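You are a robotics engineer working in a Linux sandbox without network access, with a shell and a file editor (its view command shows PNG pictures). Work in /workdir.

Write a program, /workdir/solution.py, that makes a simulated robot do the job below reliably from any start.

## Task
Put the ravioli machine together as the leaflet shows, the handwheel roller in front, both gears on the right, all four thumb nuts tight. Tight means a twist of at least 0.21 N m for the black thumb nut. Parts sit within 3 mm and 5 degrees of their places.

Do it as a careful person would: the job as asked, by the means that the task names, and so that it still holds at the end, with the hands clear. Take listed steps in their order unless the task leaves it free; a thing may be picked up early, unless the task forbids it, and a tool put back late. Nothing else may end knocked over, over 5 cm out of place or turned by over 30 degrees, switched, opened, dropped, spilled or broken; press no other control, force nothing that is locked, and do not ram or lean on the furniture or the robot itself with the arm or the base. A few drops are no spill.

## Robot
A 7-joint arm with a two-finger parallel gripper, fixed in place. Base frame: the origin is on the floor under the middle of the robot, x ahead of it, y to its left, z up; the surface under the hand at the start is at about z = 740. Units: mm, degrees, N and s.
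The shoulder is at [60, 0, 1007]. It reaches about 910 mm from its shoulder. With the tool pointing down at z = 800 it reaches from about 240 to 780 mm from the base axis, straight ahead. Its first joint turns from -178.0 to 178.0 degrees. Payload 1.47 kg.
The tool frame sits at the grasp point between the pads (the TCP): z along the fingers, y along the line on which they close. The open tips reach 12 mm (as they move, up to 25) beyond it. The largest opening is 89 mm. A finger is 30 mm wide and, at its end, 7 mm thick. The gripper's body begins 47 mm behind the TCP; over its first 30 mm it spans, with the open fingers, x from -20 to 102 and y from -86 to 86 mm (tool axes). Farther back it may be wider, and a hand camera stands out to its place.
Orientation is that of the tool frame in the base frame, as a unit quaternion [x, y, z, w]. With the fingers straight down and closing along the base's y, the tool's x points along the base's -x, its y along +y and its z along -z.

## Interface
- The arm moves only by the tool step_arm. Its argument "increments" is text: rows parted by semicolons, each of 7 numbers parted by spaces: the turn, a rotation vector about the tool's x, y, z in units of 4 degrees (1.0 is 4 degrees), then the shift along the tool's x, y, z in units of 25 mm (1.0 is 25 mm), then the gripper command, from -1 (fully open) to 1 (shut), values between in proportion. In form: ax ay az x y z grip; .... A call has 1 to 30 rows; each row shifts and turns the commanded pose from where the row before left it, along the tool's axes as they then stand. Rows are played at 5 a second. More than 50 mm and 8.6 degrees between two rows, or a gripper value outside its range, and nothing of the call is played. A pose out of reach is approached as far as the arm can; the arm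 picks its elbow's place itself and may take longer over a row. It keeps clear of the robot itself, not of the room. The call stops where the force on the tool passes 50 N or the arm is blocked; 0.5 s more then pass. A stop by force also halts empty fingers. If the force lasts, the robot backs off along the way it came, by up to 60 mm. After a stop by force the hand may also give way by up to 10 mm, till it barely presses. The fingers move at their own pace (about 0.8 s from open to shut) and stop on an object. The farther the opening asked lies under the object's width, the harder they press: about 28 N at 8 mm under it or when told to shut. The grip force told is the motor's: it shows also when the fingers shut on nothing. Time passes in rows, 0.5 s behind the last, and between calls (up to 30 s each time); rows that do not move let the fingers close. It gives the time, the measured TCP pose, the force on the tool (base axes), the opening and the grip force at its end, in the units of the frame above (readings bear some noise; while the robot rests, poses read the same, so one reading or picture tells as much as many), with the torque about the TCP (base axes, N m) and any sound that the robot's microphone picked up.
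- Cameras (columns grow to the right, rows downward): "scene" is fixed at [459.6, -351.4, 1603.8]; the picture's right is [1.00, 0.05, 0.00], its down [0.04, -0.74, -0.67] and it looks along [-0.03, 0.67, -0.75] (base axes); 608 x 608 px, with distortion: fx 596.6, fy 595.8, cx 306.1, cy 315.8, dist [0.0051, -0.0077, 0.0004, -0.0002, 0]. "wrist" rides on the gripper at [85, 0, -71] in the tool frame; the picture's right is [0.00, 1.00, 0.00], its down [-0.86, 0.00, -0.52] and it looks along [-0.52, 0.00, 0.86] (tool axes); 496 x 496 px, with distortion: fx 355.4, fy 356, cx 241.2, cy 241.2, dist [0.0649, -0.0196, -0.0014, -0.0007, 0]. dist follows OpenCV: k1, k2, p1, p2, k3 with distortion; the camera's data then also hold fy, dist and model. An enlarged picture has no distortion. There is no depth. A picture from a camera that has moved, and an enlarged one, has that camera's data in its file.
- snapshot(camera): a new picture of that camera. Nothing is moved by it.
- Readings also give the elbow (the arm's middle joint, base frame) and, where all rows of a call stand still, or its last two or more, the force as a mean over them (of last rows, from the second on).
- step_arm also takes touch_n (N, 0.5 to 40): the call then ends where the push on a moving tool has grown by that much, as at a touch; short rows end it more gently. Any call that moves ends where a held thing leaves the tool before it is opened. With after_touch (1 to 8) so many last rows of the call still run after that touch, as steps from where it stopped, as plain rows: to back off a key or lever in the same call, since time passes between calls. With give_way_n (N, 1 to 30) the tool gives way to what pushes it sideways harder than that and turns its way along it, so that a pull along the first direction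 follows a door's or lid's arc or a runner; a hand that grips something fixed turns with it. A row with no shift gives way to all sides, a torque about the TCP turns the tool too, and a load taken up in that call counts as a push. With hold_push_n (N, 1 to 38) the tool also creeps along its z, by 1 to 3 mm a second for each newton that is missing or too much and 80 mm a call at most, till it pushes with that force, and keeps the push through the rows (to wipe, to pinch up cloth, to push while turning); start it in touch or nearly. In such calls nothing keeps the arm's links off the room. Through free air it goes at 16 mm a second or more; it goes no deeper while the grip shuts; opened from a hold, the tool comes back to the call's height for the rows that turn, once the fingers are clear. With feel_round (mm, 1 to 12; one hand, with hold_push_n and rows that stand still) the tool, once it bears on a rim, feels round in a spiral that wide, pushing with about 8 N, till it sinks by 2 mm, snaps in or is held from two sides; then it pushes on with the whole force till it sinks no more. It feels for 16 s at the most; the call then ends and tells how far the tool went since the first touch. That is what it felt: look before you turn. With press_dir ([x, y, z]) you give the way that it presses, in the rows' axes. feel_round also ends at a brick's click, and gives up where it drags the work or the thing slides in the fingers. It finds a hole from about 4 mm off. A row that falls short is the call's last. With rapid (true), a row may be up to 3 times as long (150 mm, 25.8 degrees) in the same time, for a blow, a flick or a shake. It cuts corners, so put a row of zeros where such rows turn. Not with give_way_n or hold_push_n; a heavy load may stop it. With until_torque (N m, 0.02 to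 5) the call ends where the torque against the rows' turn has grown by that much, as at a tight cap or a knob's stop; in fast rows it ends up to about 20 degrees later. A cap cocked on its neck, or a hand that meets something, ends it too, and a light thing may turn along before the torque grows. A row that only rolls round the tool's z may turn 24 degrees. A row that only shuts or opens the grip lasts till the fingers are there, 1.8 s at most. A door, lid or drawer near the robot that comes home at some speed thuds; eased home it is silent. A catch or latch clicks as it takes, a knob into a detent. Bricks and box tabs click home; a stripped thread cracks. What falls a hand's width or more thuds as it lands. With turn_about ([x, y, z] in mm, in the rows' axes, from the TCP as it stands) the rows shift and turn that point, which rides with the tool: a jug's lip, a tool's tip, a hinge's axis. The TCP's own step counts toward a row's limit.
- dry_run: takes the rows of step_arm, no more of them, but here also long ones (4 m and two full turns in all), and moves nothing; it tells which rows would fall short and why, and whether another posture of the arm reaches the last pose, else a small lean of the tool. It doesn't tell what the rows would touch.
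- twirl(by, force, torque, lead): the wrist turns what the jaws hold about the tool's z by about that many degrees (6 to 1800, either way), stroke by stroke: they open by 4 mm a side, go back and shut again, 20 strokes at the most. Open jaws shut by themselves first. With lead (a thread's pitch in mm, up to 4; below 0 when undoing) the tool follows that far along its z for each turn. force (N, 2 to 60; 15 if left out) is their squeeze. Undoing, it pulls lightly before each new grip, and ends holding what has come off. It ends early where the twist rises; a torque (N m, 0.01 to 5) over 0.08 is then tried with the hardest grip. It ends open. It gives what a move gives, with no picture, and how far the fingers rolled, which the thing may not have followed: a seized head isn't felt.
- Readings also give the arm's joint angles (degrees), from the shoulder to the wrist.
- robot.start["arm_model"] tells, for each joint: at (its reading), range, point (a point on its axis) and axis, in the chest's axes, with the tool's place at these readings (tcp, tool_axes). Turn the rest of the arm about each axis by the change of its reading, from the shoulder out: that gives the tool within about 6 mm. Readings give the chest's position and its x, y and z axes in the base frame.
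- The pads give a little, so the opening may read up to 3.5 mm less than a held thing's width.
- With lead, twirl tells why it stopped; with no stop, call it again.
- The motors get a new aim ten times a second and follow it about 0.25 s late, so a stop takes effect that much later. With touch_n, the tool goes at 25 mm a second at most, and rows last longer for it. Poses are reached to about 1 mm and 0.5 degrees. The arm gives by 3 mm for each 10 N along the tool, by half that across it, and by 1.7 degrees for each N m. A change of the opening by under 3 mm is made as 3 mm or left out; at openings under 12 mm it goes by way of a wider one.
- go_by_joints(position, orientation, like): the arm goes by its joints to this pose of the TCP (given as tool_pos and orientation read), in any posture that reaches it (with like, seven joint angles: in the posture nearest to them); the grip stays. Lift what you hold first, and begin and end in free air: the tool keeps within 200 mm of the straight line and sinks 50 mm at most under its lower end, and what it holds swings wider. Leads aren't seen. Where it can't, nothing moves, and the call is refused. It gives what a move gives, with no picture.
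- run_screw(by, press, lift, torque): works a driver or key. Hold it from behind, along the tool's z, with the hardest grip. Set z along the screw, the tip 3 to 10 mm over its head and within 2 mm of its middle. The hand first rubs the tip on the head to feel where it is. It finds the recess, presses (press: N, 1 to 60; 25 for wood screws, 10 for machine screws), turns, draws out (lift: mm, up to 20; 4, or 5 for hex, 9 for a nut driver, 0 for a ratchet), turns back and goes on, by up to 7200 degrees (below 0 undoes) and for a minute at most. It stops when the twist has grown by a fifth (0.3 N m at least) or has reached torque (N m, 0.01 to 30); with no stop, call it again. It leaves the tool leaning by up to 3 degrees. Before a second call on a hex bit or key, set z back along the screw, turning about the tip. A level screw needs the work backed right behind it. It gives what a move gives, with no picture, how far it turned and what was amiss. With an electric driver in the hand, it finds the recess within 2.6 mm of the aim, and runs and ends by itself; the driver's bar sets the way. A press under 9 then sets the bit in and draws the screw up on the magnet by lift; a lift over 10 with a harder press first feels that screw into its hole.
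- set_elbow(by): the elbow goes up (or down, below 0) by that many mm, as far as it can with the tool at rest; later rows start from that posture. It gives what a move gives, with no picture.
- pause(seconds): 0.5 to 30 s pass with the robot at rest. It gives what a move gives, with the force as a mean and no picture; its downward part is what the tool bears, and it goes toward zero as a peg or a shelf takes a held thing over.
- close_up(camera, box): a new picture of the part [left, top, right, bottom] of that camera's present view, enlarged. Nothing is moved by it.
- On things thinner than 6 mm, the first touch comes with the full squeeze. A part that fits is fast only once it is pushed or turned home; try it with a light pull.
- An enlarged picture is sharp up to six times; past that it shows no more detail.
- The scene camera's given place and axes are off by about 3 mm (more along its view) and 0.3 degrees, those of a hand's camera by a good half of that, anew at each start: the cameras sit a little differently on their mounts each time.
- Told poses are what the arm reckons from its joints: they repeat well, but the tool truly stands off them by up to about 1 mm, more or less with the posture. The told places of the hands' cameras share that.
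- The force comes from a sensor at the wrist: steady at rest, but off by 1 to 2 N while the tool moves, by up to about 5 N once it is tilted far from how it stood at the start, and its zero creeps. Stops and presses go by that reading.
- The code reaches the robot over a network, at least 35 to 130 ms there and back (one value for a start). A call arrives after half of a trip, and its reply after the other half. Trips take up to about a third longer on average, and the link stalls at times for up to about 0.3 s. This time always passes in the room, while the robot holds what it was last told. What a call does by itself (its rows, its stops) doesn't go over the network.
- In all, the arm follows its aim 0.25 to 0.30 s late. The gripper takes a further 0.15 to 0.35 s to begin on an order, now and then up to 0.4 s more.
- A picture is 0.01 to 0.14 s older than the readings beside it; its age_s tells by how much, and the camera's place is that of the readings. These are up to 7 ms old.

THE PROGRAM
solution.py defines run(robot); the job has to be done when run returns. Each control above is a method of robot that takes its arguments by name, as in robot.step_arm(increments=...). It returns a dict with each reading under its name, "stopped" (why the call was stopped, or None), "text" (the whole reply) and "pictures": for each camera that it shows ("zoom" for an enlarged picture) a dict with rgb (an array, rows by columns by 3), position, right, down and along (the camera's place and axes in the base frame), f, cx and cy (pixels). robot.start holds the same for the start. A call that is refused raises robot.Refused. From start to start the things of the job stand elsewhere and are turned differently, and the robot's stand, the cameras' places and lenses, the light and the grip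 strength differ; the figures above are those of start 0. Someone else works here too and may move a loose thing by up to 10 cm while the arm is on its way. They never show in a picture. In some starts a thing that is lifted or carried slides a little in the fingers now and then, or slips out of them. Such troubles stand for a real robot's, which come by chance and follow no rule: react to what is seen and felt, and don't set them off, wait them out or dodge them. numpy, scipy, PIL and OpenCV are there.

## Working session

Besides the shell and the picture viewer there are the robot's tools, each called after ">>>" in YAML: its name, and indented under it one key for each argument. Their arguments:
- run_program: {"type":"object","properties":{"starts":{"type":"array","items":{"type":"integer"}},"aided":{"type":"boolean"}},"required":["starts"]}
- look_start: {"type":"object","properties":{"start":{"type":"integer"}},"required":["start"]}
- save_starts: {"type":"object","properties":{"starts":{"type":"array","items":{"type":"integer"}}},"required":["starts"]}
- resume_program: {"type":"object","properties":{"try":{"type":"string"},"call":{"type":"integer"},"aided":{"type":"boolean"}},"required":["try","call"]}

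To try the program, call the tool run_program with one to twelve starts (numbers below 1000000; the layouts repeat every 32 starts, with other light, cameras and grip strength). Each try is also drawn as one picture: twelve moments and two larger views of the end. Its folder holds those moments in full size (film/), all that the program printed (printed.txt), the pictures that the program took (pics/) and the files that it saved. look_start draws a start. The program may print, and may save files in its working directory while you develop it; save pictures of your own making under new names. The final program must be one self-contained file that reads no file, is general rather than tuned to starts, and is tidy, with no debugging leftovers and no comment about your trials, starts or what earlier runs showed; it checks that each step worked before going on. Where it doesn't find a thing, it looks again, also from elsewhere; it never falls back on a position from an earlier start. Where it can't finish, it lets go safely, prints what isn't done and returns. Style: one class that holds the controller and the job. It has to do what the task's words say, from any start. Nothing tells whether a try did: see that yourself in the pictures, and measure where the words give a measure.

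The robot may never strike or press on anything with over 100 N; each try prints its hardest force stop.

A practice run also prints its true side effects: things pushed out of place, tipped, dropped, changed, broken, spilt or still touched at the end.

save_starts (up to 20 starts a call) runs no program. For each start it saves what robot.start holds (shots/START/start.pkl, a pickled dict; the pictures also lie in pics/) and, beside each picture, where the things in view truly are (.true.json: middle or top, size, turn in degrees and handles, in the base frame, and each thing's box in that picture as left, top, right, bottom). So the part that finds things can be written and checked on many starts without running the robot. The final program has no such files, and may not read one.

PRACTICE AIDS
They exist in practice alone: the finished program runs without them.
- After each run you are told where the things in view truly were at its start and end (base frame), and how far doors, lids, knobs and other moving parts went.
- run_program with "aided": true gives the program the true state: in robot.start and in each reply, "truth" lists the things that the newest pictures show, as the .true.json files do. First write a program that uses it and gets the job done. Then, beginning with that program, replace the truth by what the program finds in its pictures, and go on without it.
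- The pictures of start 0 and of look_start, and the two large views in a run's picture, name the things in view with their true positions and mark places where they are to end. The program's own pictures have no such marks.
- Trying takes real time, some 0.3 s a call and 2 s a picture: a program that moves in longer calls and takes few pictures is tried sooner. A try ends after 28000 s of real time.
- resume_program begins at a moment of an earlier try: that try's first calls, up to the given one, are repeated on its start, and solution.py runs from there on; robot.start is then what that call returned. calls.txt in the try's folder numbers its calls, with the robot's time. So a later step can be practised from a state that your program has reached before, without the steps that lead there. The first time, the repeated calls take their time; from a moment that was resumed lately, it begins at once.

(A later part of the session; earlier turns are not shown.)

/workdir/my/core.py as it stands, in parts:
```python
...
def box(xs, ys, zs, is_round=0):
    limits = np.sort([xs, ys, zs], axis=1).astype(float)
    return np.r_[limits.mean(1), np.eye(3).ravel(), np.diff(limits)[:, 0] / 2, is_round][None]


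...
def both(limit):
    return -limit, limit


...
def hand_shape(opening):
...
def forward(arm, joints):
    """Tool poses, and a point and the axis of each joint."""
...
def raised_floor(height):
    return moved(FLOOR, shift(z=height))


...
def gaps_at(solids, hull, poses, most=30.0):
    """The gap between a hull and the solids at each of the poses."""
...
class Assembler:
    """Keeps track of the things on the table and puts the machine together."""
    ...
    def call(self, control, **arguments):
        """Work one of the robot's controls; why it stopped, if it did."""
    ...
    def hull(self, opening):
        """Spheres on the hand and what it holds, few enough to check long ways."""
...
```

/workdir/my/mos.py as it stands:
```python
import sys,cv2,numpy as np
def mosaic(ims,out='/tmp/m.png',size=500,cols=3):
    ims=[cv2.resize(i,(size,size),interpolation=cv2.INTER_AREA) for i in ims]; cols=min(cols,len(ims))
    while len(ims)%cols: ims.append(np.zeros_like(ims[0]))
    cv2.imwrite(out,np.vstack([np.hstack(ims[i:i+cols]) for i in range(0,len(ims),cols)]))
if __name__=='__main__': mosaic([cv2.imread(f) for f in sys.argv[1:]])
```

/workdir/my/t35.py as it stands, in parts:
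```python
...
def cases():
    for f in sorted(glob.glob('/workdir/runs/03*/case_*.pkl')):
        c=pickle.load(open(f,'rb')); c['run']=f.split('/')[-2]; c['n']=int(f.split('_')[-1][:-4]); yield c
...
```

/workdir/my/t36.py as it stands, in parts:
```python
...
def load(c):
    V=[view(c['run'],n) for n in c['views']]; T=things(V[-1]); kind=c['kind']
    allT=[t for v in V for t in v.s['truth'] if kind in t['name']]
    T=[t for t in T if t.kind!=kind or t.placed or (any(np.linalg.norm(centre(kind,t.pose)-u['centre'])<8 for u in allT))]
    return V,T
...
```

```bash
cd /workdir && cat src/p4_arm.py; cat runs/042_start47/calls.txt | head -30; ls runs/042_start47; cat my/t64.py
```

```text
# ---------------------------------------------------------------------------
# The arm's kinematics, for many postures at once

def make_arm(start):
    model = start['arm_model']
    chest = pose_of(start['chest axes'], start['chest position'])
    arm = Record(at=np.array(model['at']), limits=np.array(model['range']),
                 points=apply(chest, model['point']), axes=unit(model['axis']) @ chest[:3, :3].T,
                 tool=tool_pose(start))
    arm.shoulder = arm.points[1]
    arm.links = np.linalg.norm(np.diff(arm.points[[1, 3, 5]], axis=0), axis=1)
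    arm.stretch = arm.links.sum()
    return arm


def tool_pose(reply):
    return pose_of(Rotation.from_quat(reply['orientation']).as_matrix().T, reply['tool_pos'])


def forward(arm, joints):
    """Tool poses, and a point and the axis of each joint."""
    link = np.tile(np.eye(4), (len(joints), 1, 1))
    points, axes = [], []
    for point, axis, angle in zip(arm.points, arm.axes, np.radians(joints - arm.at).T):
        points.append(link[:, :3, :3] @ point + link[:, :3, 3])
        axes.append(link[:, :3, :3] @ axis)
        twist = np.zeros((4, 4))
        twist[:3, :3], twist[:3, 3] = np.cross(np.eye(3), axis), np.cross(point, axis)
        link = link @ (np.eye(4) + np.sin(angle)[:, None, None] * twist
                       + (1 - np.cos(angle))[:, None, None] * (twist @ twist))
    return link @ arm.tool, np.stack(points, 1), np.stack(axes, 1)


def rough_postures(arm, poses):
    """Joint angles that would reach the poses if the tool leaned only in the arm's plane.
    For a level tool the forearm turns over, which keeps the wrist above the hand."""
    flange = poses[:, :3, 3] - 247 * poses[:, :3, 2] - arm.shoulder
    bearing = np.arctan2(flange[:, 1], flange[:, 0])
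    outward = poses[:, 0, 2] * np.cos(bearing) + poses[:, 1, 2] * np.sin(bearing)
    leftward = poses[:, 1, 2] * np.cos(bearing) - poses[:, 0, 2] * np.sin(bearing)
    is_level = poses[:, 2, 2] > -0.17
    lean = np.where(is_level, -np.pi / 2, np.arctan2(outward, -poses[:, 2, 2]))
    out = np.hypot(flange[:, 0], flange[:, 1]) - 76 * np.cos(lean)
    up = flange[:, 2] - 76 * np.sin(lean)
    upper, lower = arm.links
    bend = np.arccos(((out**2 + up**2 - upper**2 - lower**2) / (2 * upper * lower)).clip(-1, 0.97))
    shoulder = np.arctan2(out, up) - np.arctan2(lower * np.sin(bend), upper + lower * np.cos(bend))
    joints = np.zeros((len(poses), 7))
    joints[:, [0, 1, 3]] = np.degrees(np.c_[bearing, shoulder, bend]) + (0, -10, 23)
    joints[:, 4] = is_level * np.degrees(np.arctan2(leftward, -outward))
    joints[:, 5] = np.where(is_level, 90, 180 - np.degrees(lean) - joints[:, 1] - joints[:, 3])
    joints[:, 6] = heading_of(inverse(forward(arm, joints)[0]) @ poses)
    return joints


def postures(arm, poses, near=None):
    """Joint angles for the tool poses, near these or else with the elbow upright; NaN where
    there are none."""
    joints = rough_postures(arm, poses) if near is None else np.full((len(poses), 7), near, float)
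    free, busy = [0, 1, 3, 4, 5, 6], np.arange(len(poses))
    for _ in range(25):
        tool, points, axes = forward(arm, joints[busy])
        error = np.c_[poses[busy, :3, 3] - tool[:, :3, 3],
                      5 * rotation_vector(poses[busy] @ inverse(tool))]
        swept = np.radians(np.cross(axes, tool[:, None, :3, 3] - points))
        slope = np.concatenate([swept, 5 * axes], 2)[:, free]
        step = np.linalg.solve(slope @ slope.transpose(0, 2, 1) + 0.02 * np.eye(6),
                               slope @ error[..., None])[..., 0]
        joints[np.ix_(busy, free)] += step / np.maximum(1, np.abs(step).max(1, keepdims=True) / 25)
        busy = busy[np.abs(error).max(1) > 0.5]
        if not len(busy):
            break
    if near is None:
        joints[:, 6] = (joints[:, 6] + 180) % 360 - 180
    joints[busy] = np.nan
    return joints


def stretch(arm, joints):
    """How far the wrist is from the shoulder."""
    return np.linalg.norm(forward(arm, joints)[1][:, 5] - arm.shoulder, axis=1)


def strain(arm, joints):
    """How awkward each posture is; infinite where the arm should not take it."""
    known = np.nan_to_num(joints)
    reach = stretch(arm, known)
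    _, shoulder, _, elbow, forearm, wrist, roll = known.T
    spare = np.minimum(known - arm.limits[:, 0], arm.limits[:, 1] - known)

    def beyond(value, easy, hard):
        return np.maximum((value - easy) / (hard - easy), 0) ** 2

    cost = np.abs(roll) / 200 + 2 * (
        beyond(np.abs(roll), 110, 160) + beyond(np.abs(forearm), 45, 110)
        + beyond(np.abs(wrist), 35, 10) + beyond(-wrist, 50, 85) + beyond(-shoulder, 30, 65)
        + beyond(elbow, 145, 170) + beyond(reach, arm.stretch - 50, arm.stretch - 10))
    fine = ((spare[:, :6].min(1) > 8) & (spare[:, 6] > 15) & (reach < arm.stretch - 6)
            & ((np.abs(forearm) < 125) | (wrist > 25)) & ~np.isnan(joints).any(1))
    return np.where(fine, cost, np.inf)


def arm_spheres(arm, joints):
    """Spheres that cover the forearm and the wrist."""
    tool, points, _ = forward(arm, joints)
    elbow, wrist, top = points[:, 3], points[:, 5], tool[:, :3, 3] - 247 * tool[:, :3, 2]
    centres = [elbow + part * (wrist - elbow) for part in np.linspace(0, 1, 8)]
    return np.stack(centres + [(wrist + top) / 2, top], 1), np.array([70.0] * 8 + [60, 50])

1 0.1 s snapshot
2 3.0 s go_by_joints
3 3.1 s snapshot
4 4.8 s go_by_joints
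5 4.9 s snapshot
6 6.7 s go_by_joints
7 6.8 s snapshot
8 9.9 s go_by_joints
9 10.0 s snapshot
10 12.1 s go_by_joints
11 12.3 s snapshot
12 17.6 s step_arm
13 19.7 s go_by_joints
14 23.2 s step_arm
15 23.2 s snapshot
16 24.8 s go_by_joints
17 24.9 s snapshot
18 26.7 s go_by_joints
19 26.8 s snapshot
20 28.5 s go_by_joints
21 28.6 s snapshot
22 30.2 s go_by_joints
23 30.5 s snapshot
24 61.6 s step_arm
25 64.5 s go_by_joints
26 69.9 s step_arm
27 70.0 s snapshot
28 71.4 s step_arm
29 72.8 s go_by_joints
30 74.6 s step_arm
calls.txt
film
film.png
pics
printed.txt
solution.py
from sh import *
import re
np.set_printoptions(precision=0)
d=C.Assembler.__new__(C.Assembler); vars(d).update(pickle.load(open('/workdir/runs/038_start19/state_145.pkl','rb')))
arm=d.arm; seen=set(); CASES=[]
for f in sorted(glob.glob('/workdir/runs/0[34]*/log.txt')):
    w=''
    for l in open(f):
        if l.startswith('   #'): w=re.search(r' w([\d.-]+)',l).group(1)
        if l.startswith('REFUSED go') and 'from' in l:
            q,a=[np.array(x.split(),float) for x in re.findall(r'\[([^\]]*)\]',l)]
            key=tuple((q/5).round())+tuple((a/10).round())
            if key in seen: continue
            seen.add(key)
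            T=forward(arm,np.linspace(a,q,21))[0]; P=T[-1]
            v=T[:,:3,3]-T[0,:3,3]; u=v[-1]; s=np.clip(v@u/(u@u+1e-9),0,1); dev=np.linalg.norm(v-s[:,None]*u,axis=1).max(); sink=min(T[0,2,3],P[2,3])-T[:,2,3].min()
            print(f.split('/')[-2][:3],w,a.round().astype(int),q.round().astype(int),'dq%.0f dev%.0f sink%.0f'%(np.abs(q-a).max(),dev,sink))
            CASES.append((a,q))
pickle.dump(CASES,open('/workdir/my/cases.pkl','wb'))
```

```bash
cd /workdir && cat runs/045_start47/solution.py; cat runs/045_start47/log.txt | head -80
```

```text
import sys; sys.path.insert(0,'/workdir/my')
from core import *
np.set_printoptions(precision=0,suppress=True,linewidth=200)
def run(robot):
    arm=make_arm(robot.start); S=[robot.start]
    def go(q,tag=''):
        q=np.array(q,float); a=np.array(S[0]['joint angles']); T=forward(arm,np.linspace(a,q,21))[0]; P=T[-1]
        w=T[:,:3,3]-T[0,:3,3]; u=w[-1]; s=np.clip(w@u/(u@u+1e-9),0,1); dev=np.linalg.norm(w-s[:,None]*u,axis=1).max(); sink=min(T[0,2,3],P[2,3])-T[:,2,3].min()
        try: r=robot.go_by_joints(position=P[:3,3].tolist(),orientation=Rotation.from_matrix(P[:3,:3]).as_quat().tolist(),like=q.tolist())
        except robot.Refused as e:
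            print(tag,'REFUSED dq',q-a,'to',q,'dev %.0f sink %.0f'%(dev,sink)); return False
        if tag: print(tag,'%.2fs'%(r['time_s']-S[0]['time_s']),'dq',q-a,'err',np.array(r['joint angles'])-q,'path %.0f dev %.0f sink %.0f'%(np.linalg.norm(np.diff(w,axis=0),axis=1).sum(),dev,sink),r['stopped'] or '')
        S[0]=r; return True
    def legs(q,n,tag=''):
        for x in np.linspace(S[0]['joint angles'],q,n+1)[1:]: go(x,tag)
    h=np.array([0,-25,0,115,0,70,0.])
    legs(h,3)
    for j,ds in ((0,(10,30,60)),(6,(30,60,120)),(4,(30,60)),(5,(-20,-40,-65,-100))):
        for d in ds: go(h+d*np.eye(7)[j],'cal'); go(h,'bak')
    up=np.array([0,-12,0,0,0,0,0])
    for name,a,b in (('47',[-30.7,-15.9,0.3,135.0,-131.5,-28.7,112.5],[36.3,2.1,0,129.2,0.4,48.4,-11.2]),('22',[13.4,-8.8,-3.7,159.0,-53.6,-38.0,-62.9],[82.5,10.2,0,117.1,0,52.8,11.9]),('19',[67.2,21.0,-0.2,106.7,-7.9,47.5,-36.5],[46.0,-10.3,0.0,135.8,10.7,-5.6,79.9])):
        a,b=a+up,b+up
        legs(a,5,'to'+name)
        for n in (1,1,2,4):
            legs(b,n,f'{name} fwd{n}'); legs(a,4)cat: runs/045_start47/log.txt: No such file or directory
```

```bash
cd /workdir && grep -v '^cal\|^bak' runs/045_start47/printed.txt | cut -c1-200 | head -70; cd my; python t64.py | cut -c1-170 | head -90
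```

```text
to47 1.30s dq [ -6.  -1.   0.   4. -26. -20.  22.] err [-0.  0.  0. -0.  0.  0. -0.] path 130 dev 7 sink 0 
to47 1.40s dq [ -6.  -1.  -0.   4. -27. -20.  23.] err [ 0. -0. -0.  0.  0. -0.  0.] path 72 dev 6 sink 0 
to47 1.30s dq [ -6.  -1.   0.   4. -26. -19.  22.] err [-1. -0.  1.  0.  0. -0. -0.] path 31 dev 10 sink 0 
to47 1.30s dq [ -5.  -1.  -1.   4. -27. -19.  23.] err [ 3. -0. -2.  2.  6.  1. -6.] path 78 dev 6 sink 0 
to47 1.40s dq [ -9.  -0.   2.   2. -32. -21.  29.] err [ 1. -0. -1.  0.  0.  0. -1.] path 133 dev 9 sink 0 
47 fwd1 4.00s dq [  66.   18.    1.   -6.  132.   77. -123.] err [-2. -0.  2.  0.  0. -0. -0.] path 543 dev 166 sink 0 
47 fwd1 5.10s dq [  66.   18.    0.   -6.  132.   77. -124.] err [ 0.  0. -0.  0. -0. -0.  0.] path 543 dev 167 sink 0 
47 fwd2 2.10s dq [ 33.   9.   0.  -3.  66.  38. -62.] err [ 1.  0. -1. -0. -0.  1.  0.] path 212 dev 32 sink 0 
47 fwd2 2.10s dq [ 32.   9.   1.  -3.  66.  38. -62.] err [ 2.  0. -2.  0. -1.  0.  1.] path 331 dev 34 sink 0 
47 fwd4 1.50s dq [ 17.   5.  -0.  -2.  33.  19. -31.] err [ 2. -0. -2.  1.  3.  1. -4.] path 134 dev 3 sink 0 
47 fwd4 2.30s dq [ 15.   5.   2.  -2.  30.  18. -27.] err [ 2.  0. -1. -0. -1.  0.  1.] path 77 dev 11 sink 0 
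47 fwd4 1.50s dq [ 15.   5.   1.  -1.  34.  19. -31.] err [ 3.  0. -3. -0. -1.  1.  1.] path 127 dev 8 sink 0 
47 fwd4 1.40s dq [ 13.   4.   3.  -1.  34.  19. -32.] err [-1. -0.  1.  0. -0. -0.  0.] path 205 dev 11 sink 0 
to22 1.70s dq [  9.   1.  -1.   5.  16.  -2. -35.] err [-1. -0.  1.  0.  1. -0. -1.] path 93 dev 2 sink 0 
to22 2.30s dq [ 10.   2.  -2.   4.  15.  -2. -35.] err [ 1. -0. -0. -0. -0.  1.  0.] path 79 dev 1 sink 0 
to22 1.50s dq [  8.   2.  -0.   5.  16.  -2. -35.] err [-0. -0.  0.  0.  1.  0. -1.] path 65 dev 1 sink 0 
to22 1.50s dq [  9.   2.  -1.   4.  15.  -2. -35.] err [ 0.  0. -0.  0. -0. -0.  0.] path 50 dev 1 sink 0 
to22 1.60s dq [  8.   1.  -0.   5.  16.  -2. -35.] err [-0.  0.  0. -0. -0. -0.  0.] path 37 dev 2 sink 0 
22 fwd1 3.40s dq [ 70.  19.   4. -42.  54.  91.  74.] err [-8.  0.  7. -0.  0.  0. -0.] path 509 dev 113 sink 0 
22 fwd1 3.40s dq [ 69.  19.   3. -42.  54.  91.  75.] err [-8.  0.  8. -0.  0.  0. -0.] path 507 dev 112 sink 0 
22 fwd2 1.70s dq [ 34.  10.   3. -21.  26.  45.  38.] err [ 0.  0. -0. -0. -0. -0.  0.] path 184 dev 30 sink 0 
22 fwd2 2.50s dq [ 34.   9.   3. -21.  27.  45.  38.] err [-5.  0.  5. -0.  0.  0. -0.] path 324 dev 34 sink 0 
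22 fwd4 2.10s dq [ 17.   5.   1. -11.  13.  23.  19.] err [ 1.  0. -1. -0. -1.  0.  1.] path 81 dev 7 sink 0 
22 fwd4 1.30s dq [ 16.   5.   2. -10.  14.  22.  18.] err [-4. -0.  4.  0.  4. -0. -3.] path 102 dev 8 sink 0 
22 fwd4 1.30s dq [ 21.   5.  -3. -11.  10.  23.  22.] err [-8. -0.  8.  0.  2. -0. -1.] path 141 dev 8 sink 0 
22 fwd4 2.10s dq [ 25.   5.  -7. -11.  12.  23.  20.] err [-8.  0.  7. -0.  0.  0. -0.] path 182 dev 10 sink 0 
to19 1.40s dq [ 11.   6.   1. -10.   9.  17.   5.] err [-1.  0.  1.  0.  1. -0. -1.] path 62 dev 4 sink 0 
to19 1.10s dq [ 12.   6.  -1. -11.   8.  17.   6.] err [ 1.  0. -1. -0. -2.  0.  2.] path 61 dev 4 sink 0 
to19 1.20s dq [ 10.   6.   2. -10.  11.  17.   3.] err [-2.  0.  2. -0.  0.  0. -0.] path 74 dev 5 sink 0 
to19 1.20s dq [ 13.   6.  -1. -10.   9.  17.   6.] err [-7.  0.  8. -0. -1.  0.  1.] path 95 dev 4 sink 0 
to19 1.90s dq [ 18.   6.  -7. -10.  10.  17.   5.] err [ 2.  0. -2.  0.  0. -0. -0.] path 118 dev 4 sink 0 
19 fwd1 3.90s dq [-23. -31.   2.  29.  18. -53. 116.] err [-0.  0.  2. -0.  7. -0. -6.] path 325 dev 35 sink 0 
19 fwd1 3.10s dq [-22. -31.   2.  29.  18. -53. 117.] err [-0.  0.  2. -0.  7. -0. -6.] path 324 dev 35 sink 0 
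19 fwd2 2.00s dq [-11. -16.   1.  15.   9. -27.  58.] err [ 5.  0. -4. -0. -1. -0.  1.] path 146 dev 8 sink 0 
19 fwd2 1.90s dq [-16. -16.   5.  15.  10. -26.  58.] err [-1.  0.  2. -0.  3.  0. -2.] path 179 dev 10 sink 0 
19 fwd4 1.40s dq [ -6.  -8.   0.   7.   5. -13.  29.] err [ 3.  0. -3. -0. -0.  0.  0.] path 68 dev 2 sink 0 
19 fwd4 1.40s dq [ -8.  -8.   3.   7.   5. -14.  29.] err [ 4. -0. -4. -0. -1.  0.  1.] path 77 dev 2 sink 0 
19 fwd4 1.60s dq [-10.  -8.   4.   7.   6. -14.  28.] err [-2.  0.  2. -0.  2.  0. -2.] path 86 dev 2 sink 0 
19 fwd4 1.40s dq [ -3.  -8.  -2.   8.   2. -14.  31.] err [-0.  0.  2. -0.  6. -0. -5.] path 93 dev 3 sink 0 
030 22.4 [ 100   -6    4  124    1   90 -130] [120  -1   0 143 -36  68  16] dq146 dev9 sink0
030 22.4 [100  -4  13 133 -17  79 -57] [120  -1   0 143 -36  68  16] dq74 dev3 sink0
030 22.4 [100  -4  13 133 -17  79 -57] [110  -2   6 138 -27  74 -20] dq37 dev1 sink0
030 22.4 [100  -3  15 136 -22  76 -39] [110  -2   6 138 -27  74 -20] dq19 dev0 sink0
030 21.9 [ 22 -15   1 153  -2  75 -69] [ -37  -43    0  153   18   98 -125] dq59 dev10 sink0
030 21.9 [ -7 -29   0 153   8  86 -97] [ -37  -43    0  153   18   98 -125] dq30 dev2 sink0
030 2.8 [ 10  15   1 116 -27  45 -93] [ 38 -13   0 144 -29 -13  25] dq118 dev55 sink0
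030 50.0 [35 25  2 88 -1 51  2] [  65  -20    0  160 -138   58 -116] dq136 dev68 sink7
032 4.0 [  23   49    0   60  -16   67 -102] [38 15  0 83 15 84 81] dq183 dev20 sink0
032 26.8 [ 76  17  -1 118 -45  70 -45] [ 95  11   0 142  71 -30 -37] dq116 dev120 sink58
032 26.8 [ 82  14   3 131  11  20 -39] [ 95  11   0 142  71 -30 -37] dq61 dev38 sink0
032 36.9 [105  28   2  86 -45  84  64] [115  34   0  97  -9  96  -9] dq73 dev19 sink0
032 36.9 [105  28   2  86 -45  84  64] [110  31   1  92 -27  90  27] dq36 dev5 sink0
032 36.9 [106  30   3  89 -37  88  46] [110  31   1  92 -27  90  27] dq19 dev1 sink0
032 36.9 [106  30   3  89 -37  88  46] [134 -23   0 142 -32  75  98] dq53 dev40 sink0
032 36.9 [106  30   3  89 -37  88  46] [120   3   2 116 -34  81  72] dq26 dev11 sink0
032 36.9 [106  30   3  89 -37  88  46] [124 -19   0 137 -25  76 100] dq54 dev30 sink0
032 36.9 [106  30   3  89 -37  88  46] [115   5   2 113 -31  82  73] dq27 dev8 sink0
032 88.3 [117 -23  -1 138 -20  75 106] [119 -31   0 148 -16  56  18] dq88 dev2 sink0
032 88.3 [117 -23  -1 138 -20  75 106] [118 -27  -1 143 -18  66  62] dq44 dev1 sink0
032 88.3 [117 -23  -1 138 -20  75 106] [118 -25  -1 141 -19  71  84] dq22 dev0 sink0
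032 88.3 [104 -29   2 145   5  58 -32] [ 112  -40    0  143    7   80 -114] dq82 dev4 sink0
032 88.3 [106 -34   2 144   7  69 -74] [ 112  -40    0  143    7   80 -114] dq40 dev1 sink0
032 88.3 [110 -37   0 143   6  75 -94] [ 112  -40    0  143    7   80 -114] dq21 dev0 sink0
032 88.3 [110 -37   0 143   6  75 -94] [ 120  -25    0  132    0   89 -132] dq38 dev1 sink0
032 88.3 [110 -37   0 143   6  75 -94] [ 115  -31    0  137    3   82 -113] dq19 dev0 sink0
032 88.3 [110 -37   0 143   6  75 -94] [ 137  -27    0  137   -8   85 -111] dq27 dev2 sink0
032 88.3 [110 -37   0 143   6  75 -94] [134 -46   0 150  -5  76 -90] dq23 dev2 sink0
032 88.3 [110 -37   0 143   6  75 -94] [ 124   11    0  100    0  101 -108] dq49 dev16 sink0
032 88.3 [ 114  -13    3  122    3   88 -101] [ 124   11    0  100    0  101 -108] dq24 dev4 sink0
032 88.3 [ 114  -13    3  122    3   88 -101] [ 114    1    0  108    4   98 -121] dq20 dev1 sink0
032 88.3 [ 114  -13    3  122    3   88 -101] [ 144  -12    0  127  -13   95 -130] dq30 dev4 sink0
032 88.3 [ 114  -13    3  122    3   88 -101] [ 129  -12    2  124   -5   91 -115] dq15 dev1 sink0
032 88.3 [ 114  -13    3  122    3   88 -101] [123  -6   0 117   1  85 -83] dq18 dev1 sink0
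032 88.3 [ 114  -13    3  122    3   88 -101] [ 112  -40    0  143    7   80 -114] dq27 dev6 sink0
032 88.3 [ 114  -13    3  122    3   88 -101] [ 120  -25    0  132    0   89 -132] dq30 dev2 sink0
032 88.3 [ 116  -19    3  127    2   88 -117] [ 120  -25    0  132    0   89 -132] dq15 dev0 sink0
032 88.3 [ 116  -19    3  127    2   88 -117] [ 137  -27    0  137   -8   85 -111] dq22 dev2 sink0
032 88.3 [ 116  -19    3  127    2   88 -117] [ 114    1    0  108    4   98 -121] dq20 dev3 sink0
032 88.3 [ 116  -19    3  127    2   88 -117] [ 124   11    0  100    0  101 -108] dq30 dev8 sink0
032 88.3 [ 116  -19    3  127    2   88 -117] [ 120   -4    1  113    1   95 -112] dq15 dev2 sink0
032 88.3 [ 116  -19    3  127    2   88 -117] [ 144  -12    0  127  -13   95 -130] dq28 dev2 sink0
032 88.3 [ 116  -19    3  127    2   88 -117] [134 -46   0 150  -5  76 -90] dq27 dev5 sink0
032 36.9 [105  30   1  84 -45  84  63] [113  32   0  97 -12  95 -13] dq76 dev17 sink0
032 36.9 [108  31   3  91 -30  90  26] [113  32   0  97 -12  95 -13] dq38 dev4 sink0
032 36.9 [108  31   3  91 -30  90  26] [110  32   1  94 -21  92   6] dq19 dev1 sink0
032 36.9 [108  31   3  91 -30  90  26] [112 -35   0 150 -23  58  62] dq66 dev35 sink0
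032 36.9 [107  -2   4 120 -26  74  44] [112 -35   0 150 -23  58  62] dq33 dev9 sink0
032 36.9 [110 -18   2 135 -25  66  53] [112 -35   0 150 -23  58  62] dq17 dev2 sink0
032 36.9 [110 -18   2 135 -25  66  53] [128 -23   0 143 -34  72  94] dq42 dev2 sink0
032 36.9 [110 -18   2 135 -25  66  53] [119 -21   1 139 -30  69  74] dq21 dev0 sink0
032 37.2 [102 -29   1 144   8  63 -80] [136  20   0 116 -48  93  94] dq174 dev35 sink0
032 37.2 [102 -29   1 144   8  63 -80] [119  -5   1 130 -20  78   7] dq87 dev9 sink0
032 37.2 [108 -17   3 137  -5  71 -37] [119  -5   1 130 -20  78   7] dq44 dev3 sink0
032 37.2 [108 -17   3 137  -5  71 -37] [114 -11   2 134 -13  75 -15] dq22 dev1 sink0
032 36.9 [102 -24   4 144 -29  55 110] [132  18   0 138 -81  65 154] dq51 dev16 sink0
032 36.9 [102 -24   4 144 -29  55 110] [118  -3   2 141 -55  60 132] dq26 dev4 sink0
032 36.9 [107 -10   1 137 -27  32   2] [135  18   0 112 -59  67 -57] dq59 dev16 sink1
032 36.9 [107 -10   1 137 -27  32   2] [121   4   0 125 -43  50 -27] dq29 dev3 sink0
032 36.9 [ 77  42   1  66  44  86 -56] [136  54   0  48  -5 122  -7] dq60 dev45 sink6
032 36.9 [105  48   4  57  17 103 -31] [136  54   0  48  -5 122  -7] dq31 dev9 sink7
032 36.9 [105  48   4  57  17 103 -31] [121  51   2  53   6 112 -19] dq16 dev2 sink0
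032 36.9 [105  48   4  57  17 103 -31] [132 -18   0 140   2  39  -5] dq83 dev36 sink0
032 36.9 [105  48   4  57  17 103 -31] [118  15   2  99  10  71 -18] dq41 dev11 sink0
032 36.9 [105  48   4  57  17 103 -31] [112  31   3  78  14  87 -24] dq21 dev3 sink0
032 36.9 [105  48   4  57  17 103 -31] [128 -22   0 144   4  36   6] dq87 dev38 sink0
032 36.9 [105  48   4  57  17 103 -31] [116  13   2 101  11  70 -12] dq43 dev12 sink0
032 36.9 [105  48   4  57  17 103 -31] [111  30   3  79  14  86 -22] dq22 dev3 sink0
032 36.9 [105  48   4  57  17 103 -31] [135 -22   0 145   0  36 -16] dq87 dev41 sink0
032 36.9 [105  48   4  57  17 103 -31] [120  13   2 101   9  70 -24] dq44 dev12 sink0
032 36.9 [105  48   4  57  17 103 -31] [141 -14   0 135 -23  47  48] dq79 dev22 sink0
032 36.9 [105  48   4  57  17 103 -31] [123  17   2  96  -3  75   9] dq39 dev7 sink0
032 36.9 [105  48   4  57  17 103 -31] [114  32   3  77   7  89 -11] dq20 dev2 sink0
032 36.9 [105  48   4  57  17 103 -31] [123 -12   0 133  24  50 -55] dq75 dev41 sink0
032 36.9 [105  48   4  57  17 103 -31] [114  18   2  95  21  76 -43] dq38 dev10 sink0
032 36.9 [107  33   6  76  18  89 -36] [114  18   2  95  21  76 -43] dq18 dev3 sink0
032 36.9 [107  33   6  76  18  89 -36] [144 -20   0 143 -29  41  41] dq77 dev10 sink0
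032 36.9 [107  33   6  76  18  89 -36] [126   6   3 110  -6  65   3] dq39 dev3 sink0
032 36.9 [107  33   6  76  18  89 -36] [116  19   4  93   6  77 -17] dq19 dev1 sink0
032 88.0 [115 -18   3 140  32  45 -49] [ 138    9    0  105    4   82 -115] dq66 dev6 sink0
032 88.0 [115 -18   3 140  32  45 -49] [127  -4   2 122  18  63 -82] dq33 dev3 sink0
032 88.0 [115 -18   3 140  32  45 -49] [121 -11   2 131  25  54 -66] dq16 dev1 sink0
032 88.0 [115 -18   3 140  32  45 -49] [ 124   -5    0  122   20   68 -109] dq60 dev4 sink0
032 88.0 [115 -18   3 140  32  45 -49] [120 -11   2 131  26  56 -79] dq30 dev1 sink0
032 88.0 [115 -18   3 140  32  45 -49] [136  -7   0 124   8  63 -92] dq43 dev4 sink0
032 88.0 [115 -18   3 140  32  45 -49] [126 -12   2 132  20  54 -71] dq22 dev1 sink0
032 88.0 [115 -18   3 140  32  45 -49] [ 128    9    0  103   13   85 -129] dq80 dev5 sink0
032 88.0 [115 -18   3 140  32  45 -49] [121  -4   2 122  22  65 -89] dq40 dev2 sink0
032 88.0 [115 -18   3 140  32  45 -49] [118 -11   2 131  27  55 -69] dq20 dev0 sink0
032 88.0 [115 -18   3 140  32  45 -49] [ 121   -8    0  126   22   70 -130] dq81 dev6 sink0Exception ignored on flushing sys.stdout:
BrokenPipeError: [Errno 32] Broken pipe
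```

```bash
cd /workdir/my; python t64.py 2>/dev/null | grep -v '^03[02]' | cut -c1-150 | head -70; for n in 28 52 46; do echo == $n; cat ../runs/042_start$n/printed.txt | cut -c1-160; grep -i -n refus ../runs/042_start$n/calls.txt | head; done
```

```text
033 88.7 [ 87  52   1 103  83 -62  16] [114  31   0 129  79 -48  40] dq27 dev22 sink0
034 24.9 [ 66  28   4  70  22 101  53] [ -8   8   0 133 -52 -28  35] dq129 dev180 sink28
034 51.7 [ 71  44   3  63  -8  63 -59] [ 42  -3   0 141  -9 -18 -83] dq81 dev65 sink0
034 50.0 [114  -8 -37 159  23 -20 -21] [  60  -13    0  144 -123   58 -128] dq146 dev79 sink35
034 33.2 [ 47  39   2  66 -19 116 -25] [ -58   10    0  123 -106  -16   91] dq132 dev263 sink0
034 33.2 [ -4  24  -1  95 -62  50  33] [ -58   10    0  123 -106  -16   91] dq65 dev81 sink0
034 33.2 [-29  17  -2 109 -84  16  62] [ -58   10    0  123 -106  -16   91] dq32 dev19 sink0
034 49.3 [-12  45  -1  54 -29  82  92] [-27 -30   0 150 107  62 146] dq136 dev75 sink4
034 49.9 [-28  50  -1  67 -15  57  69] [   5  -10    0  165 -158   67  -99] dq168 dev76 sink0
034 26.8 [ 33  15   1 103 -26 100 -33] [ -8   7   0 130 104 -32 -69] dq132 dev216 sink31
034 26.8 [ 11  11   2 117  38  34 -51] [ -8   7   0 130 104 -32 -69] dq66 dev109 sink0
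034 26.8 [  1   9   1 123  72   1 -61] [ -8   7   0 130 104 -32 -69] dq33 dev31 sink0
034 33.1 [ 66  25   5 100  39  79  51] [ 67   4   0 134 -98 -28  68] dq138 dev208 sink45
034 33.1 [ 67  15   2 117 -30  26  60] [ 67   4   0 134 -98 -28  68] dq68 dev55 sink0
034 33.1 [ 66  10   2 126 -64  -1  64] [ 67   4   0 134 -98 -28  68] dq34 dev16 sink0
034 51.3 [ 70  26   2  90  -3  60 -65] [ 25 -10   0 160 -33 -33 -72] dq93 dev96 sink0
034 33.2 [ 40   9  20 137 -82 -23  52] [ 95  29   4 105 -52  53 -25] dq78 dev55 sink0
034 33.2 [ 40   9  20 137 -82 -23  52] [ 68  19  12 121 -67  15  14] dq39 dev10 sink0
034 33.2 [101  41   2  75 -20  89 -35] [ -6  31   0 111 -71 -38  42] dq127 dev256 sink10
034 33.2 [ 47  36   1  93 -46  25   4] [ -6  31   0 111 -71 -38  42] dq64 dev65 sink0
034 51.2 [ 76  30   2  97  -6  48 -53] [  67  -20    0  154   57  -22 -134] dq81 dev78 sink0
035 33.1 [ 93  22  -3 133  83 -52 -28] [ 87  44   0  73 -10  91 -19] dq143 dev153 sink30
035 33.1 [  49    8   10  121 -118  -35   83] [-11  33   0  98  39  78  42] dq157 dev266 sink22
035 33.1 [  49    8   10  121 -118  -35   83] [ 19  21   5 109 -39  21  62] dq78 dev143 sink0
035 33.1 [  49    8   10  121 -118  -35   83] [ 34  14   7 115 -78  -7  73] dq39 dev41 sink0
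036 51.7 [ 78  37   2  88 -13  43 -48] [  62  -10    0  147   44  -21 -123] dq75 dev62 sink0
036 51.7 [ 68  13   3 118  13  11 -84] [  62  -10    0  147   44  -21 -123] dq39 dev21 sink0
036 24.9 [  74   64    4   41  -28   54 -127] [ 41  46   0  48  -2 116  -4] dq123 dev68 sink0
036 52.1 [ 41  30   2  92 -25  60 -32] [  36   -3    0  151   75  -47 -134] dq107 dev70 sink3
036 52.1 [ 37  14   2 121  24   7 -82] [  36   -3    0  151   75  -47 -134] dq53 dev41 sink0
036 26.9 [-50 -40   2 168  50  70  57] [ 67   4   0 134  96 -24 -70] dq127 dev149 sink0
036 26.9 [  8 -18   1 151  73  23  -7] [ 67   4   0 134  96 -24 -70] dq63 dev45 sink0
036 51.3 [ 61  36   2  75  -3  61 -81] [ 28   0   0 136 -46 -20 -54] dq82 dev85 sink0
036 4.2 [ 25  65   2  40 -33  75 -86] [ 26  23   0  66  29 101  74] dq160 dev9 sink0
036 4.2 [ 25  65   2  40 -33  75 -86] [25 44  1 53 -2 88 -6] dq80 dev1 sink0
036 51.7 [ 76  32   2  96 -14  40 -48] [  68  -19    0  153   60  -23 -135] dq87 dev80 sink0
036 51.7 [ 73   6   0 125  23   8 -92] [  68  -19    0  153   60  -23 -135] dq44 dev24 sink0
036 51.7 [ 48   7   5 116  -1  57 -80] [ -8  12   0 129 -82 -44 -44] dq102 dev110 sink0
036 51.7 [ 21  10   2 122 -40   7 -64] [ -8  12   0 129 -82 -44 -44] dq51 dev36 sink0
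036 4.1 [ 12  55 -12  69 -65  32 -68] [ -1  26   0  78  31 109  45] dq113 dev107 sink0
036 43.1 [75 52  0 54 24 84  1] [125  42   0 114  91 -58 -28] dq142 dev205 sink31
036 43.1 [ 99  47   2  85  55  12 -12] [125  42   0 114  91 -58 -28] dq70 dev27 sink22
036 43.1 [ 99  47   2  85  55  12 -12] [112  44   1 100  73 -23 -20] dq35 dev9 sink0
036 43.1 [103  46   4  93  60  -7 -13] [112  44   1 100  73 -23 -20] dq16 dev2 sink0
036 42.8 [  96   12    5  119  -23   41 -107] [125  45   0 116  88 -57 -23] dq111 dev165 sink0
036 42.8 [  96   12    5  119  -23   41 -107] [111  29   2 117  32  -8 -65] dq56 dev22 sink0
036 42.8 [100  21   8 118   1  17 -84] [111  29   2 117  32  -8 -65] dq31 dev11 sink0
036 42.8 [104  25   6 118  14   5 -72] [111  29   2 117  32  -8 -65] dq19 dev4 sink0
036 43.1 [  96   12    6  119  -23   42 -107] [110  29   3 117  33  -8 -65] dq56 dev22 sink0
036 43.1 [100  21   7 117   3  17 -85] [110  29   3 117  33  -8 -65] dq30 dev10 sink0
036 43.1 [102  25   8 117  12   5 -70] [110  29   3 117  33  -8 -65] dq21 dev4 sink0
036 43.7 [74 52  2 55 22 84  2] [125  41   0 116  90 -57 -27] dq141 dev205 sink32
036 43.7 [100  47   1  86  56  13 -12] [125  41   0 116  90 -57 -27] dq70 dev27 sink22
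036 43.7 [100  47   1  86  56  13 -12] [112  44   0 101  73 -22 -19] dq35 dev9 sink0
036 43.7 [105  45   2  94  60  -5 -12] [112  44   0 101  73 -22 -19] dq17 dev2 sink0
036 43.1 [  96   12    5  119  -23   41 -107] [125  45   0 115  88 -57 -23] dq111 dev165 sink0
036 43.1 [  96   12    5  119  -23   41 -107] [111  29   2 117  32  -8 -65] dq56 dev22 sink0
036 42.8 [ 98  47   3  86  53  13 -11] [125  41   0 116  90 -57 -26] dq70 dev28 sink21
036 42.8 [ 98  47   3  86  53  13 -11] [112  44   2 101  71 -22 -18] dq35 dev9 sink0
036 42.8 [102  45   5  95  57  -7 -11] [112  44   2 101  71 -22 -18] dq16 dev2 sink0
036 43.1 [  97   12    5  119  -23   42 -107] [111  29   2 117  33  -8 -65] dq56 dev22 sink0
036 43.1 [100  21   7 118   1  17 -84] [111  29   2 117  33  -8 -65] dq32 dev11 sink0
036 43.1 [102  25   8 117  10   5 -69] [111  29   2 117  33  -8 -65] dq23 dev5 sink0
036 43.1 [101  46  -1  86  57  14 -13] [113  44   0 101  73 -22 -19] dq35 dev8 sink0
036 43.1 [105  45   2  94  62  -5 -14] [113  44   0 101  73 -22 -19] dq17 dev2 sink0
036 51.2 [ 74  30   4  97  -8  47 -49] [  67  -20    0  154   58  -23 -134] dq85 dev79 sink0
036 24.9 [ 82  36   2  58  -6 130  -6] [-10   7   0 129 -97 -20  77] dq150 dev218 sink0
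036 24.9 [ 36  22   2  94 -51  56  35] [-10   7   0 129 -97 -20  77] dq75 dev87 sink0
036 24.9 [ 13  14   1 111 -74  18  55] [-10   7   0 129 -97 -20  77] dq38 dev18 sink0
036 4.0 [-14  53   0  60 -33  60 -94] [-15   4   0 100  29  86  70] dq164 dev9 sink0
== 28
Setback: the fingers missed the white bearing.
Setback: it found no way there; nothing moved.
The machine is put together.
== 52
Setback: the nut slipped out of the fingers.
Setback: it found no way there; nothing moved.
Setback: it found no way there; nothing moved.
Setback: it found no way there; nothing moved.
Setback: it found no way there; nothing moved.
The machine is put together.
== 46
Setback: the pan slipped out of the fingers.
Setback: the white bearing slipped out of the fingers.
Setback: the white bearing slipped out of the fingers.
Setback: the white bearing is not where it was.
Setback: the white bearing is not where it was.
Setback: it found no way there; nothing moved.
Setback: it found no way there; nothing moved.
Setback: the blue bearing slipped out of the fingers.
The machine is put together.
```

```bash
cd /workdir/my; cat t63.py; python t63.py | head -50; cat ../runs/043_start47/printed.txt | head -20; cat ../runs/044_start47/printed.txt | head -20
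```

```text
from sh import *
import json
d=C.Assembler.__new__(C.Assembler); vars(d).update(pickle.load(open('/workdir/runs/038_start19/state_145.pkl','rb')))
arm=d.arm
a=np.array([-30.7,-15.9,0.3,135.0,-131.5,-28.7,112.5]); hit=np.array([12.1,-1.5,4.2,136.1,-33.5,30.9,23.9])
goal=camera_pose(json.load(open('/workdir/runs/042_start47/pics/344_wrist.json')))@inverse(d.camera)
F=shift(550,0,740)@turn(Z,-90)
th=[make_thing('frame',F)]+[make_thing(k,F@s) for k,ss in STEPS[:7] for s in ss]+[make_thing('cradle',shift(595,327,740)@turn(Z,-85))]
d.things=th; d.opening=30
room=arm,np.vstack([d.obstacles(),FLOOR]),d.hull(30)
s,e=way_between(*room,forward(arm,a[None])[0][0],goal,a,360)
print(s.length,e.length,e.joints,e.pose[:3,3]); b=e.joints
print('progress',np.round((hit-a)/(b-a),2).tolist())
L=np.linspace(a,b,11); T=forward(arm,L)[0]
for q,t,g in zip(L,T,gaps_at(room[1],room[2],T,200)): print(q,t[:3,3],t[:3,2],'%.0f'%g)
print(forward(arm,hit[None])[0][0][:3,3])
0.0 25.0 [ 36.3   2.1   0.  129.2   0.4  48.4 -11.2] [421.  266.2 883.6]
progress [0.64, 0.8, -13.0, -0.19, 0.74, 0.77, 0.72]
[ -30.7  -15.9    0.3  135.  -131.5  -28.7  112.5] [ 479.   -85.1 1009.3] [ 0.7 -0.  -0.7] 93
[ -24.   -14.1    0.3  134.4 -118.3  -21.   100.1] [ 529.6  -53.2 1029.9] [ 0.8 -0.  -0.6] 118
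[ -17.3  -12.3    0.2  133.8 -105.1  -13.3   87.8] [ 568.4  -24.1 1045.6] [ 0.8 -0.  -0.6] 142
[-10.6 -10.5   0.2 133.3 -91.9  -5.6  75.4] [ 595.8    2.9 1052.6] [ 0.8 -0.1 -0.5] 147
[ -3.9  -8.7   0.2 132.7 -78.8   2.2  63. ] [ 611.9   29.6 1048.6] [ 0.8 -0.1 -0.6] 134
[  2.8  -6.9   0.1 132.1 -65.6   9.9  50.6] [ 616.    58.3 1033.3] [ 0.8 -0.1 -0.6] 113
[  9.5  -5.1   0.1 131.5 -52.4  17.6  38.3] [ 607.1   91.  1008.1] [ 0.7 -0.1 -0.7] 86
[ 16.2  -3.3   0.1 130.9 -39.2  25.3  25.9] [583.7 128.8 976. ] [ 0.6 -0.1 -0.8] 71
[ 22.9  -1.5   0.1 130.3 -26.   33.   13.5] [544.8 171.7 941.3] [ 0.4 -0.1 -0.9] 64
[ 29.6   0.3   0.  129.8 -12.8  40.7   1.1] [490.2 218.3 908.9] [ 0.2 -0.  -1. ] 71
[ 36.3   2.1   0.  129.2   0.4  48.4 -11.2] [421.  266.2 883.6] [ 0.  0. -1.] 119
[535.3 103.6 903.3]
time_s: 674.3
tool_pos: [535.7, 103.1, 903.2]
orientation: [0.963, 0.164, 0.174, 0.126]
wrist_force: [3.0, -8.4, 2.2]
torque: [-0.19, -0.03, -0.1]
opening: 32.0
gripper_force: 4.9
joint angles: [12.1, -1.5, 4.2, 136.1, -33.5, 30.9, 23.9]
elbow: [103.0, 12.9, 1301.1]
chest position: [0.0, -0.1, 1007.0]
chest axes: [[1.0, 0.0002, 0.0], [-0.0002, 1.0, 0.0003], [0.0, -0.0003, 1.0]]
stops so far: 1, the hardest at 62 N
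stopped: the force on the tool passed its limit at 62 N (the readings are from after the stop); the commanded pose is now the measured one
time_s: 671.5
tool_pos: [479.1, -86.0, 1009.1]
orientation: [0.923, 0.001, 0.384, 0.001]
wrist_force: [0.8, -0.3, -1.1]
torque: [0.04, -0.03, 0.02]
opening: 30.4
gripper_force: 0.1
joint angles: [-30.7, -15.9, 0.3, 135.0, -131.5, -28.7, 112.5]
elbow: [35.0, 14.9, 1303.1]
joints allow a turn about the tool's z of: [70.0, -330.0]
chest position: [0.0, 0.1, 1007.0]
chest axes: [[1.0, 0.0, 0.0], [0.0, 1.0, 0.0], [0.0, 0.0, 1.0]]
```

```bash
cd /workdir/my; cat > t65.py <<'E'
from sh import *
np.set_printoptions(precision=0,suppress=True,linewidth=200)
d=C.Assembler.__new__(C.Assembler); vars(d).update(pickle.load(open('/workdir/runs/038_start19/state_145.pkl','rb')))
arm=d.arm
def sv(q):
    tool,points,axes=forward(arm,q)
    J=np.concatenate([np.cross(axes,tool[:,None,:3,3]-points)/1000,axes*0.3],2)
    return np.linalg.svd(J,compute_uv=False)[:,-1], np.linalg.det(J[:,[0,1,3,4,5,6]])
c,r=hand_shape(50).hull
for a,b in pickle.load(open('cases.pkl','rb')):
    if np.abs(a-b).max()<45 and min(a[5],b[5])<20:
        L=np.linspace(a,b,11); T=forward(arm,L)[0]
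        low=(T[:,2,:3]@c.T-r).min(1)+T[:,2,3]-740
        s,dt=sv(L)
        print(a.astype(int),b.astype(int),T[-1,:3,3],'low %.0f %.0f min %.0f'%(low[0],low[-1],low.min()),'sv %.3f %.3f %.3f'%(s[0],s.min(),s[-1]),'det %.1f %.1f'%(dt[0]*1e4,dt[-1]*1e4))
E
python t65.py
```

```text
[ 66  14   4 115  14  13 -85] [  61  -10    0  146   43  -21 -123] [ 401.  400. 1041.] low 187 260 min 187 sv 0.059 0.005 0.025 det -4.5 1.2
[ 87  51   0 102  83 -62  15] [114  30   0 128  78 -48  40] [ 79. 522. 854.] low 61 71 min 61 sv 0.083 0.068 0.068 det 8.9 5.8
[-29  16  -2 109 -84  16  61] [ -57    9    0  122 -106  -15   91] [ 463. -383.  937.] low 204 169 min 169 sv 0.056 0.005 0.010 det -6.4 0.8
[  1   8   1 123  71   1 -61] [ -7   6   0 130 103 -31 -69] [ 489. -249.  938.] low 193 171 min 171 sv 0.025 0.002 0.041 det -2.4 3.4
[ 66   9   1 125 -64  -1  64] [ 67   4   0 134 -98 -27  68] [ 71. 495. 936.] low 183 168 min 168 sv 0.021 0.003 0.033 det -1.9 2.6
[ 39   8  20 137 -82 -22  52] [ 67  18  12 121 -67  15  13] [153. 587. 865.] low 143 86 min 86 sv 0.022 0.005 0.055 det 1.7 -5.2
[  49    8    9  121 -117  -35   82] [ 34  14   7 115 -78  -7  72] [466. 495. 990.] low 199 222 min 199 sv 0.049 0.002 0.011 det 4.3 -1.0
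[ 68  13   2 117  13  11 -83] [  61  -10    0  147   43  -21 -123] [ 400.  400. 1040.] low 186 259 min 186 sv 0.054 0.003 0.025 det -4.0 1.2
[ 73   6   0 124  23   8 -91] [  67  -19    0  153   59  -23 -135] [ 364.  365. 1040.] low 204 259 min 204 sv 0.041 0.011 0.028 det -3.3 1.1
[ 98  47   1  84  55  12 -11] [112  44   0  99  73 -22 -19] [-51. 670. 813.] low 53 35 min 35 sv 0.064 0.020 0.023 det -5.7 2.4
[102  45   4  93  59  -6 -13] [112  44   0  99  73 -22 -19] [-51. 670. 813.] low 41 35 min 35 sv 0.034 0.021 0.023 det -1.1 2.4
[ 99  20   7 118   1  17 -83] [110  28   2 117  32  -8 -64] [-142.  620.  855.] low 88 77 min 77 sv 0.077 0.044 0.044 det -5.0 0.1
[103  24   6 117  13   4 -71] [110  28   2 117  32  -8 -64] [-142.  620.  855.] low 83 77 min 77 sv 0.060 0.044 0.044 det -2.4 0.1
[100  21   6 117   2  17 -84] [110  28   2 116  32  -7 -65] [-143.  622.  856.] low 90 78 min 78 sv 0.078 0.044 0.044 det -5.0 0.1
[101  25   8 117  11   4 -70] [110  28   2 116  32  -7 -65] [-143.  622.  856.] low 83 78 min 78 sv 0.061 0.044 0.044 det -2.3 0.1
[ 99  46   0  85  56  13 -12] [112  44   0 100  73 -21 -19] [-52. 665. 809.] low 50 31 min 31 sv 0.064 0.019 0.022 det -5.9 2.3
[105  45   1  94  60  -4 -12] [112  44   0 100  73 -21 -19] [-52. 665. 809.] low 37 31 min 31 sv 0.035 0.020 0.022 det -1.6 2.3
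[ 97  46   3  86  53  12 -10] [111  43   1 101  71 -22 -18] [-55. 665. 809.] low 49 32 min 31 sv 0.065 0.021 0.023 det -5.6 2.4
[102  45   5  94  57  -6 -11] [111  43   1 101  71 -22 -18] [-55. 665. 809.] low 36 32 min 32 sv 0.036 0.022 0.023 det -1.0 2.4
[100  20   7 117   1  17 -83] [111  28   2 116  32  -7 -65] [-144.  621.  855.] low 89 77 min 77 sv 0.078 0.044 0.044 det -5.0 0.1
[101  25   8 117  10   4 -69] [111  28   2 116  32  -7 -65] [-144.  621.  855.] low 83 77 min 77 sv 0.061 0.044 0.044 det -2.3 0.1
[100  46   0  85  57  13 -12] [113  43   0 101  73 -21 -19] [-48. 663. 809.] low 50 32 min 32 sv 0.065 0.019 0.021 det -6.0 2.2
[104  44   1  94  61  -4 -14] [113  43   0 101  73 -21 -19] [-48. 663. 809.] low 36 32 min 32 sv 0.034 0.020 0.021 det -1.6 2.2
[ 13  14   0 111 -73  18  55] [-10   6   0 129 -97 -19  77] [589.  61. 936.] low 213 169 min 169 sv 0.060 0.001 0.016 det -6.6 1.4
[ 74   5  -1 125  25  12 -92] [  67  -19    0  153   58  -22 -134] [ 365.  365. 1040.] low 197 259 min 197 sv 0.049 0.013 0.028 det -4.0 1.1
[ 38  13   2 111 -37  16 -50] [ 14  -4   0 137 -70 -27 -38] [ 507.  294. 1040.] low 232 258 min 232 sv 0.060 0.003 0.032 det -5.5 2.4
```

```bash
cd /workdir; cat > solution.py <<'E'
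import sys; sys.path.insert(0,'/workdir/my')
from core import *
import pickle
def I(x): return str(np.round(x).astype(int).tolist()).replace(',','')
def run(robot):
    d=Assembler(robot); arm=d.arm; out=open('log.txt','w',buffering=1)
    room=np.vstack([raised_floor(152),box((700,1000),both(400),(0,1060))])
    def ok(a,b): return gaps_at(room,d.hull(88),forward(arm,np.linspace(a,b,20))[0]).min()>8
    def go(q):
        a=np.array(d.state['joint angles']); t=d.state['time_s']; P=forward(arm,q[None])[0][0]
        try: e=d.call('go_by_joints',position=P[:3,3].tolist(),orientation=Rotation.from_matrix(P[:3,:3]).as_quat().tolist(),like=q.tolist())
        except robot.Refused as x: return 'REF'
        return '%+.1f/%.0f%s'%(d.state['time_s']-t-0.85-np.abs(q-a).max()/50,np.abs(np.array(d.state['joint angles'])-q).max(),e)
    def gates(a,b):
        G=np.array([a,b]); G[:,0]=(a[0]+b[0])/2; G[:,6]=(a[6]+b[6])/2; G[:,1:5]=-20,0,135,0; G[:,5]=np.where(G[:,5]>-9,20,-38); return G
    B=[]
    for a,b in pickle.load(open('/workdir/my/cases.pkl','rb')):
        if a[5]<b[5]: a,b=b,a
        if a[5]>25 and b[5]<-12 and all(np.abs(b-x[1])[1:].max()>12 for x in B): B.append((a,b))
    B+=[(np.array(b),np.array(a)) for a,b in (([-30.7,-15.9,0.3,135.0,-131.5,-28.7,112.5],[36.3,2.1,0,129.2,0.4,48.4,-11.2]),([13.4,-8.8,-3.7,159.0,-53.6,-38.0,-62.9],[82.5,10.2,0,117.1,0,52.8,11.9]))]
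    for a,b in B:
        a,b=a.copy(),b.copy(); a[2]=b[2]=0; dq=np.clip(b[0]-a[0],-60,60); b[0]=50*np.sign(dq); a[0]=b[0]-dq
        while not ok(a,a+[0,10,0,0,0,0,0]): a[1]-=4
        while not ok(b,b+[0,6,0,0,0,0,0]): b[1]-=2
        G=gates(a,b)
        if not (ok(a,G[0]) and ok(*G) and ok(G[1],b) and ok(np.array(d.state['joint angles']),a)): print('skip',I(a),I(b),file=out); continue
        r=[go(a),'| in',go(G[0]),go(G[1]),go(b),'| out',go(G[1]),go(G[0]),go(a)]
        if ok(a+[0,5,0,0,0,0,0],b+[0,5,0,0,0,0,0]):
            r+=['| direct',go(b)]
            if r[-1]!='REF':
                r+=[go(a)]
                if r[-1]=='REF': go(G[1]),go(G[0])
        print(I(a),I(b),*r,file=out)
E
```

```text
(no output)
```

>>> run_program:
  starts: [47]

```text
start 47: the program ran to its end; ended at 505 s after 215 calls; force stops 0; side effects: none; picture: runs/047_start47/film.png
truly, at the start (base frame, mm): white lower bearing middle [373.0, 523.0, 751.0], turned -18.0 degrees; blue upper bearing middle [431.0, 372.0, 751.0], turned 66.0 degrees; white lower bearing middle [426.0, 522.0, 751.0], turned 173.0 degrees; blue upper bearing middle [363.0, 442.0, 751.0], turned -49.0 degrees; white lower bearing middle [351.0, 354.0, 751.0], turned -80.0 degrees; blue upper bearing middle [478.0, 443.0, 751.0], turned 141.0 degrees; white lower bearing middle [350.0, -139.0, 751.0], turned 112.0 degrees; blue upper bearing middle [417.0, 119.0, 751.0], turned -54.0 degrees; handwheel roller middle [554.0, 331.0, 776.0], turned -85.0 degrees; plain roller middle [635.0, 323.0, 776.0], turned -85.0 degrees; catch pan middle [410.0, -422.0, 750.0], turned 134.0 degrees; yellow finger guard middle [580.0, -291.0, 771.0], turned -108.0 degrees; clamp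 bar middle [519.0, -175.0, 754.0], turned -93.0 degrees; yellow finger guard middle [618.0, -304.0, 771.0], turned -108.0 degrees; clamp bar middle [463.0, -260.0, 754.0], turned -68.0 degrees; filling hopper middle [712.0, -61.0, 772.0], turned 82.0 degrees
truly, at the end (base frame, mm): white lower bearing middle [373.0, 523.0, 751.0], turned -18.0 degrees; blue upper bearing middle [431.0, 372.0, 751.0], turned 66.0 degrees; white lower bearing middle [426.0, 522.0, 751.0], turned 173.0 degrees; blue upper bearing middle [363.0, 442.0, 751.0], turned -49.0 degrees; white lower bearing middle [351.0, 354.0, 751.0], turned -80.0 degrees; blue upper bearing middle [478.0, 443.0, 751.0], turned 141.0 degrees; white lower bearing middle [350.0, -139.0, 751.0], turned 112.0 degrees; blue upper bearing middle [417.0, 119.0, 751.0], turned -54.0 degrees; handwheel roller middle [554.0, 331.0, 776.0], turned -85.0 degrees; plain roller middle [635.0, 323.0, 776.0], turned -85.0 degrees; catch pan middle [410.0, -422.0, 750.0], turned 134.0 degrees; yellow finger guard middle [580.0, -291.0, 771.0], turned -108.0 degrees; clamp bar middle [519.0, -175.0, 754.0], turned -93.0 degrees; yellow finger guard middle [618.0, -304.0, 771.0], turned -108.0 degrees; clamp bar middle [463.0, -260.0, 754.0], turned -68.0 degrees; filling hopper middle [712.0, -61.0, 772.0], turned 82.0 degrees
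```

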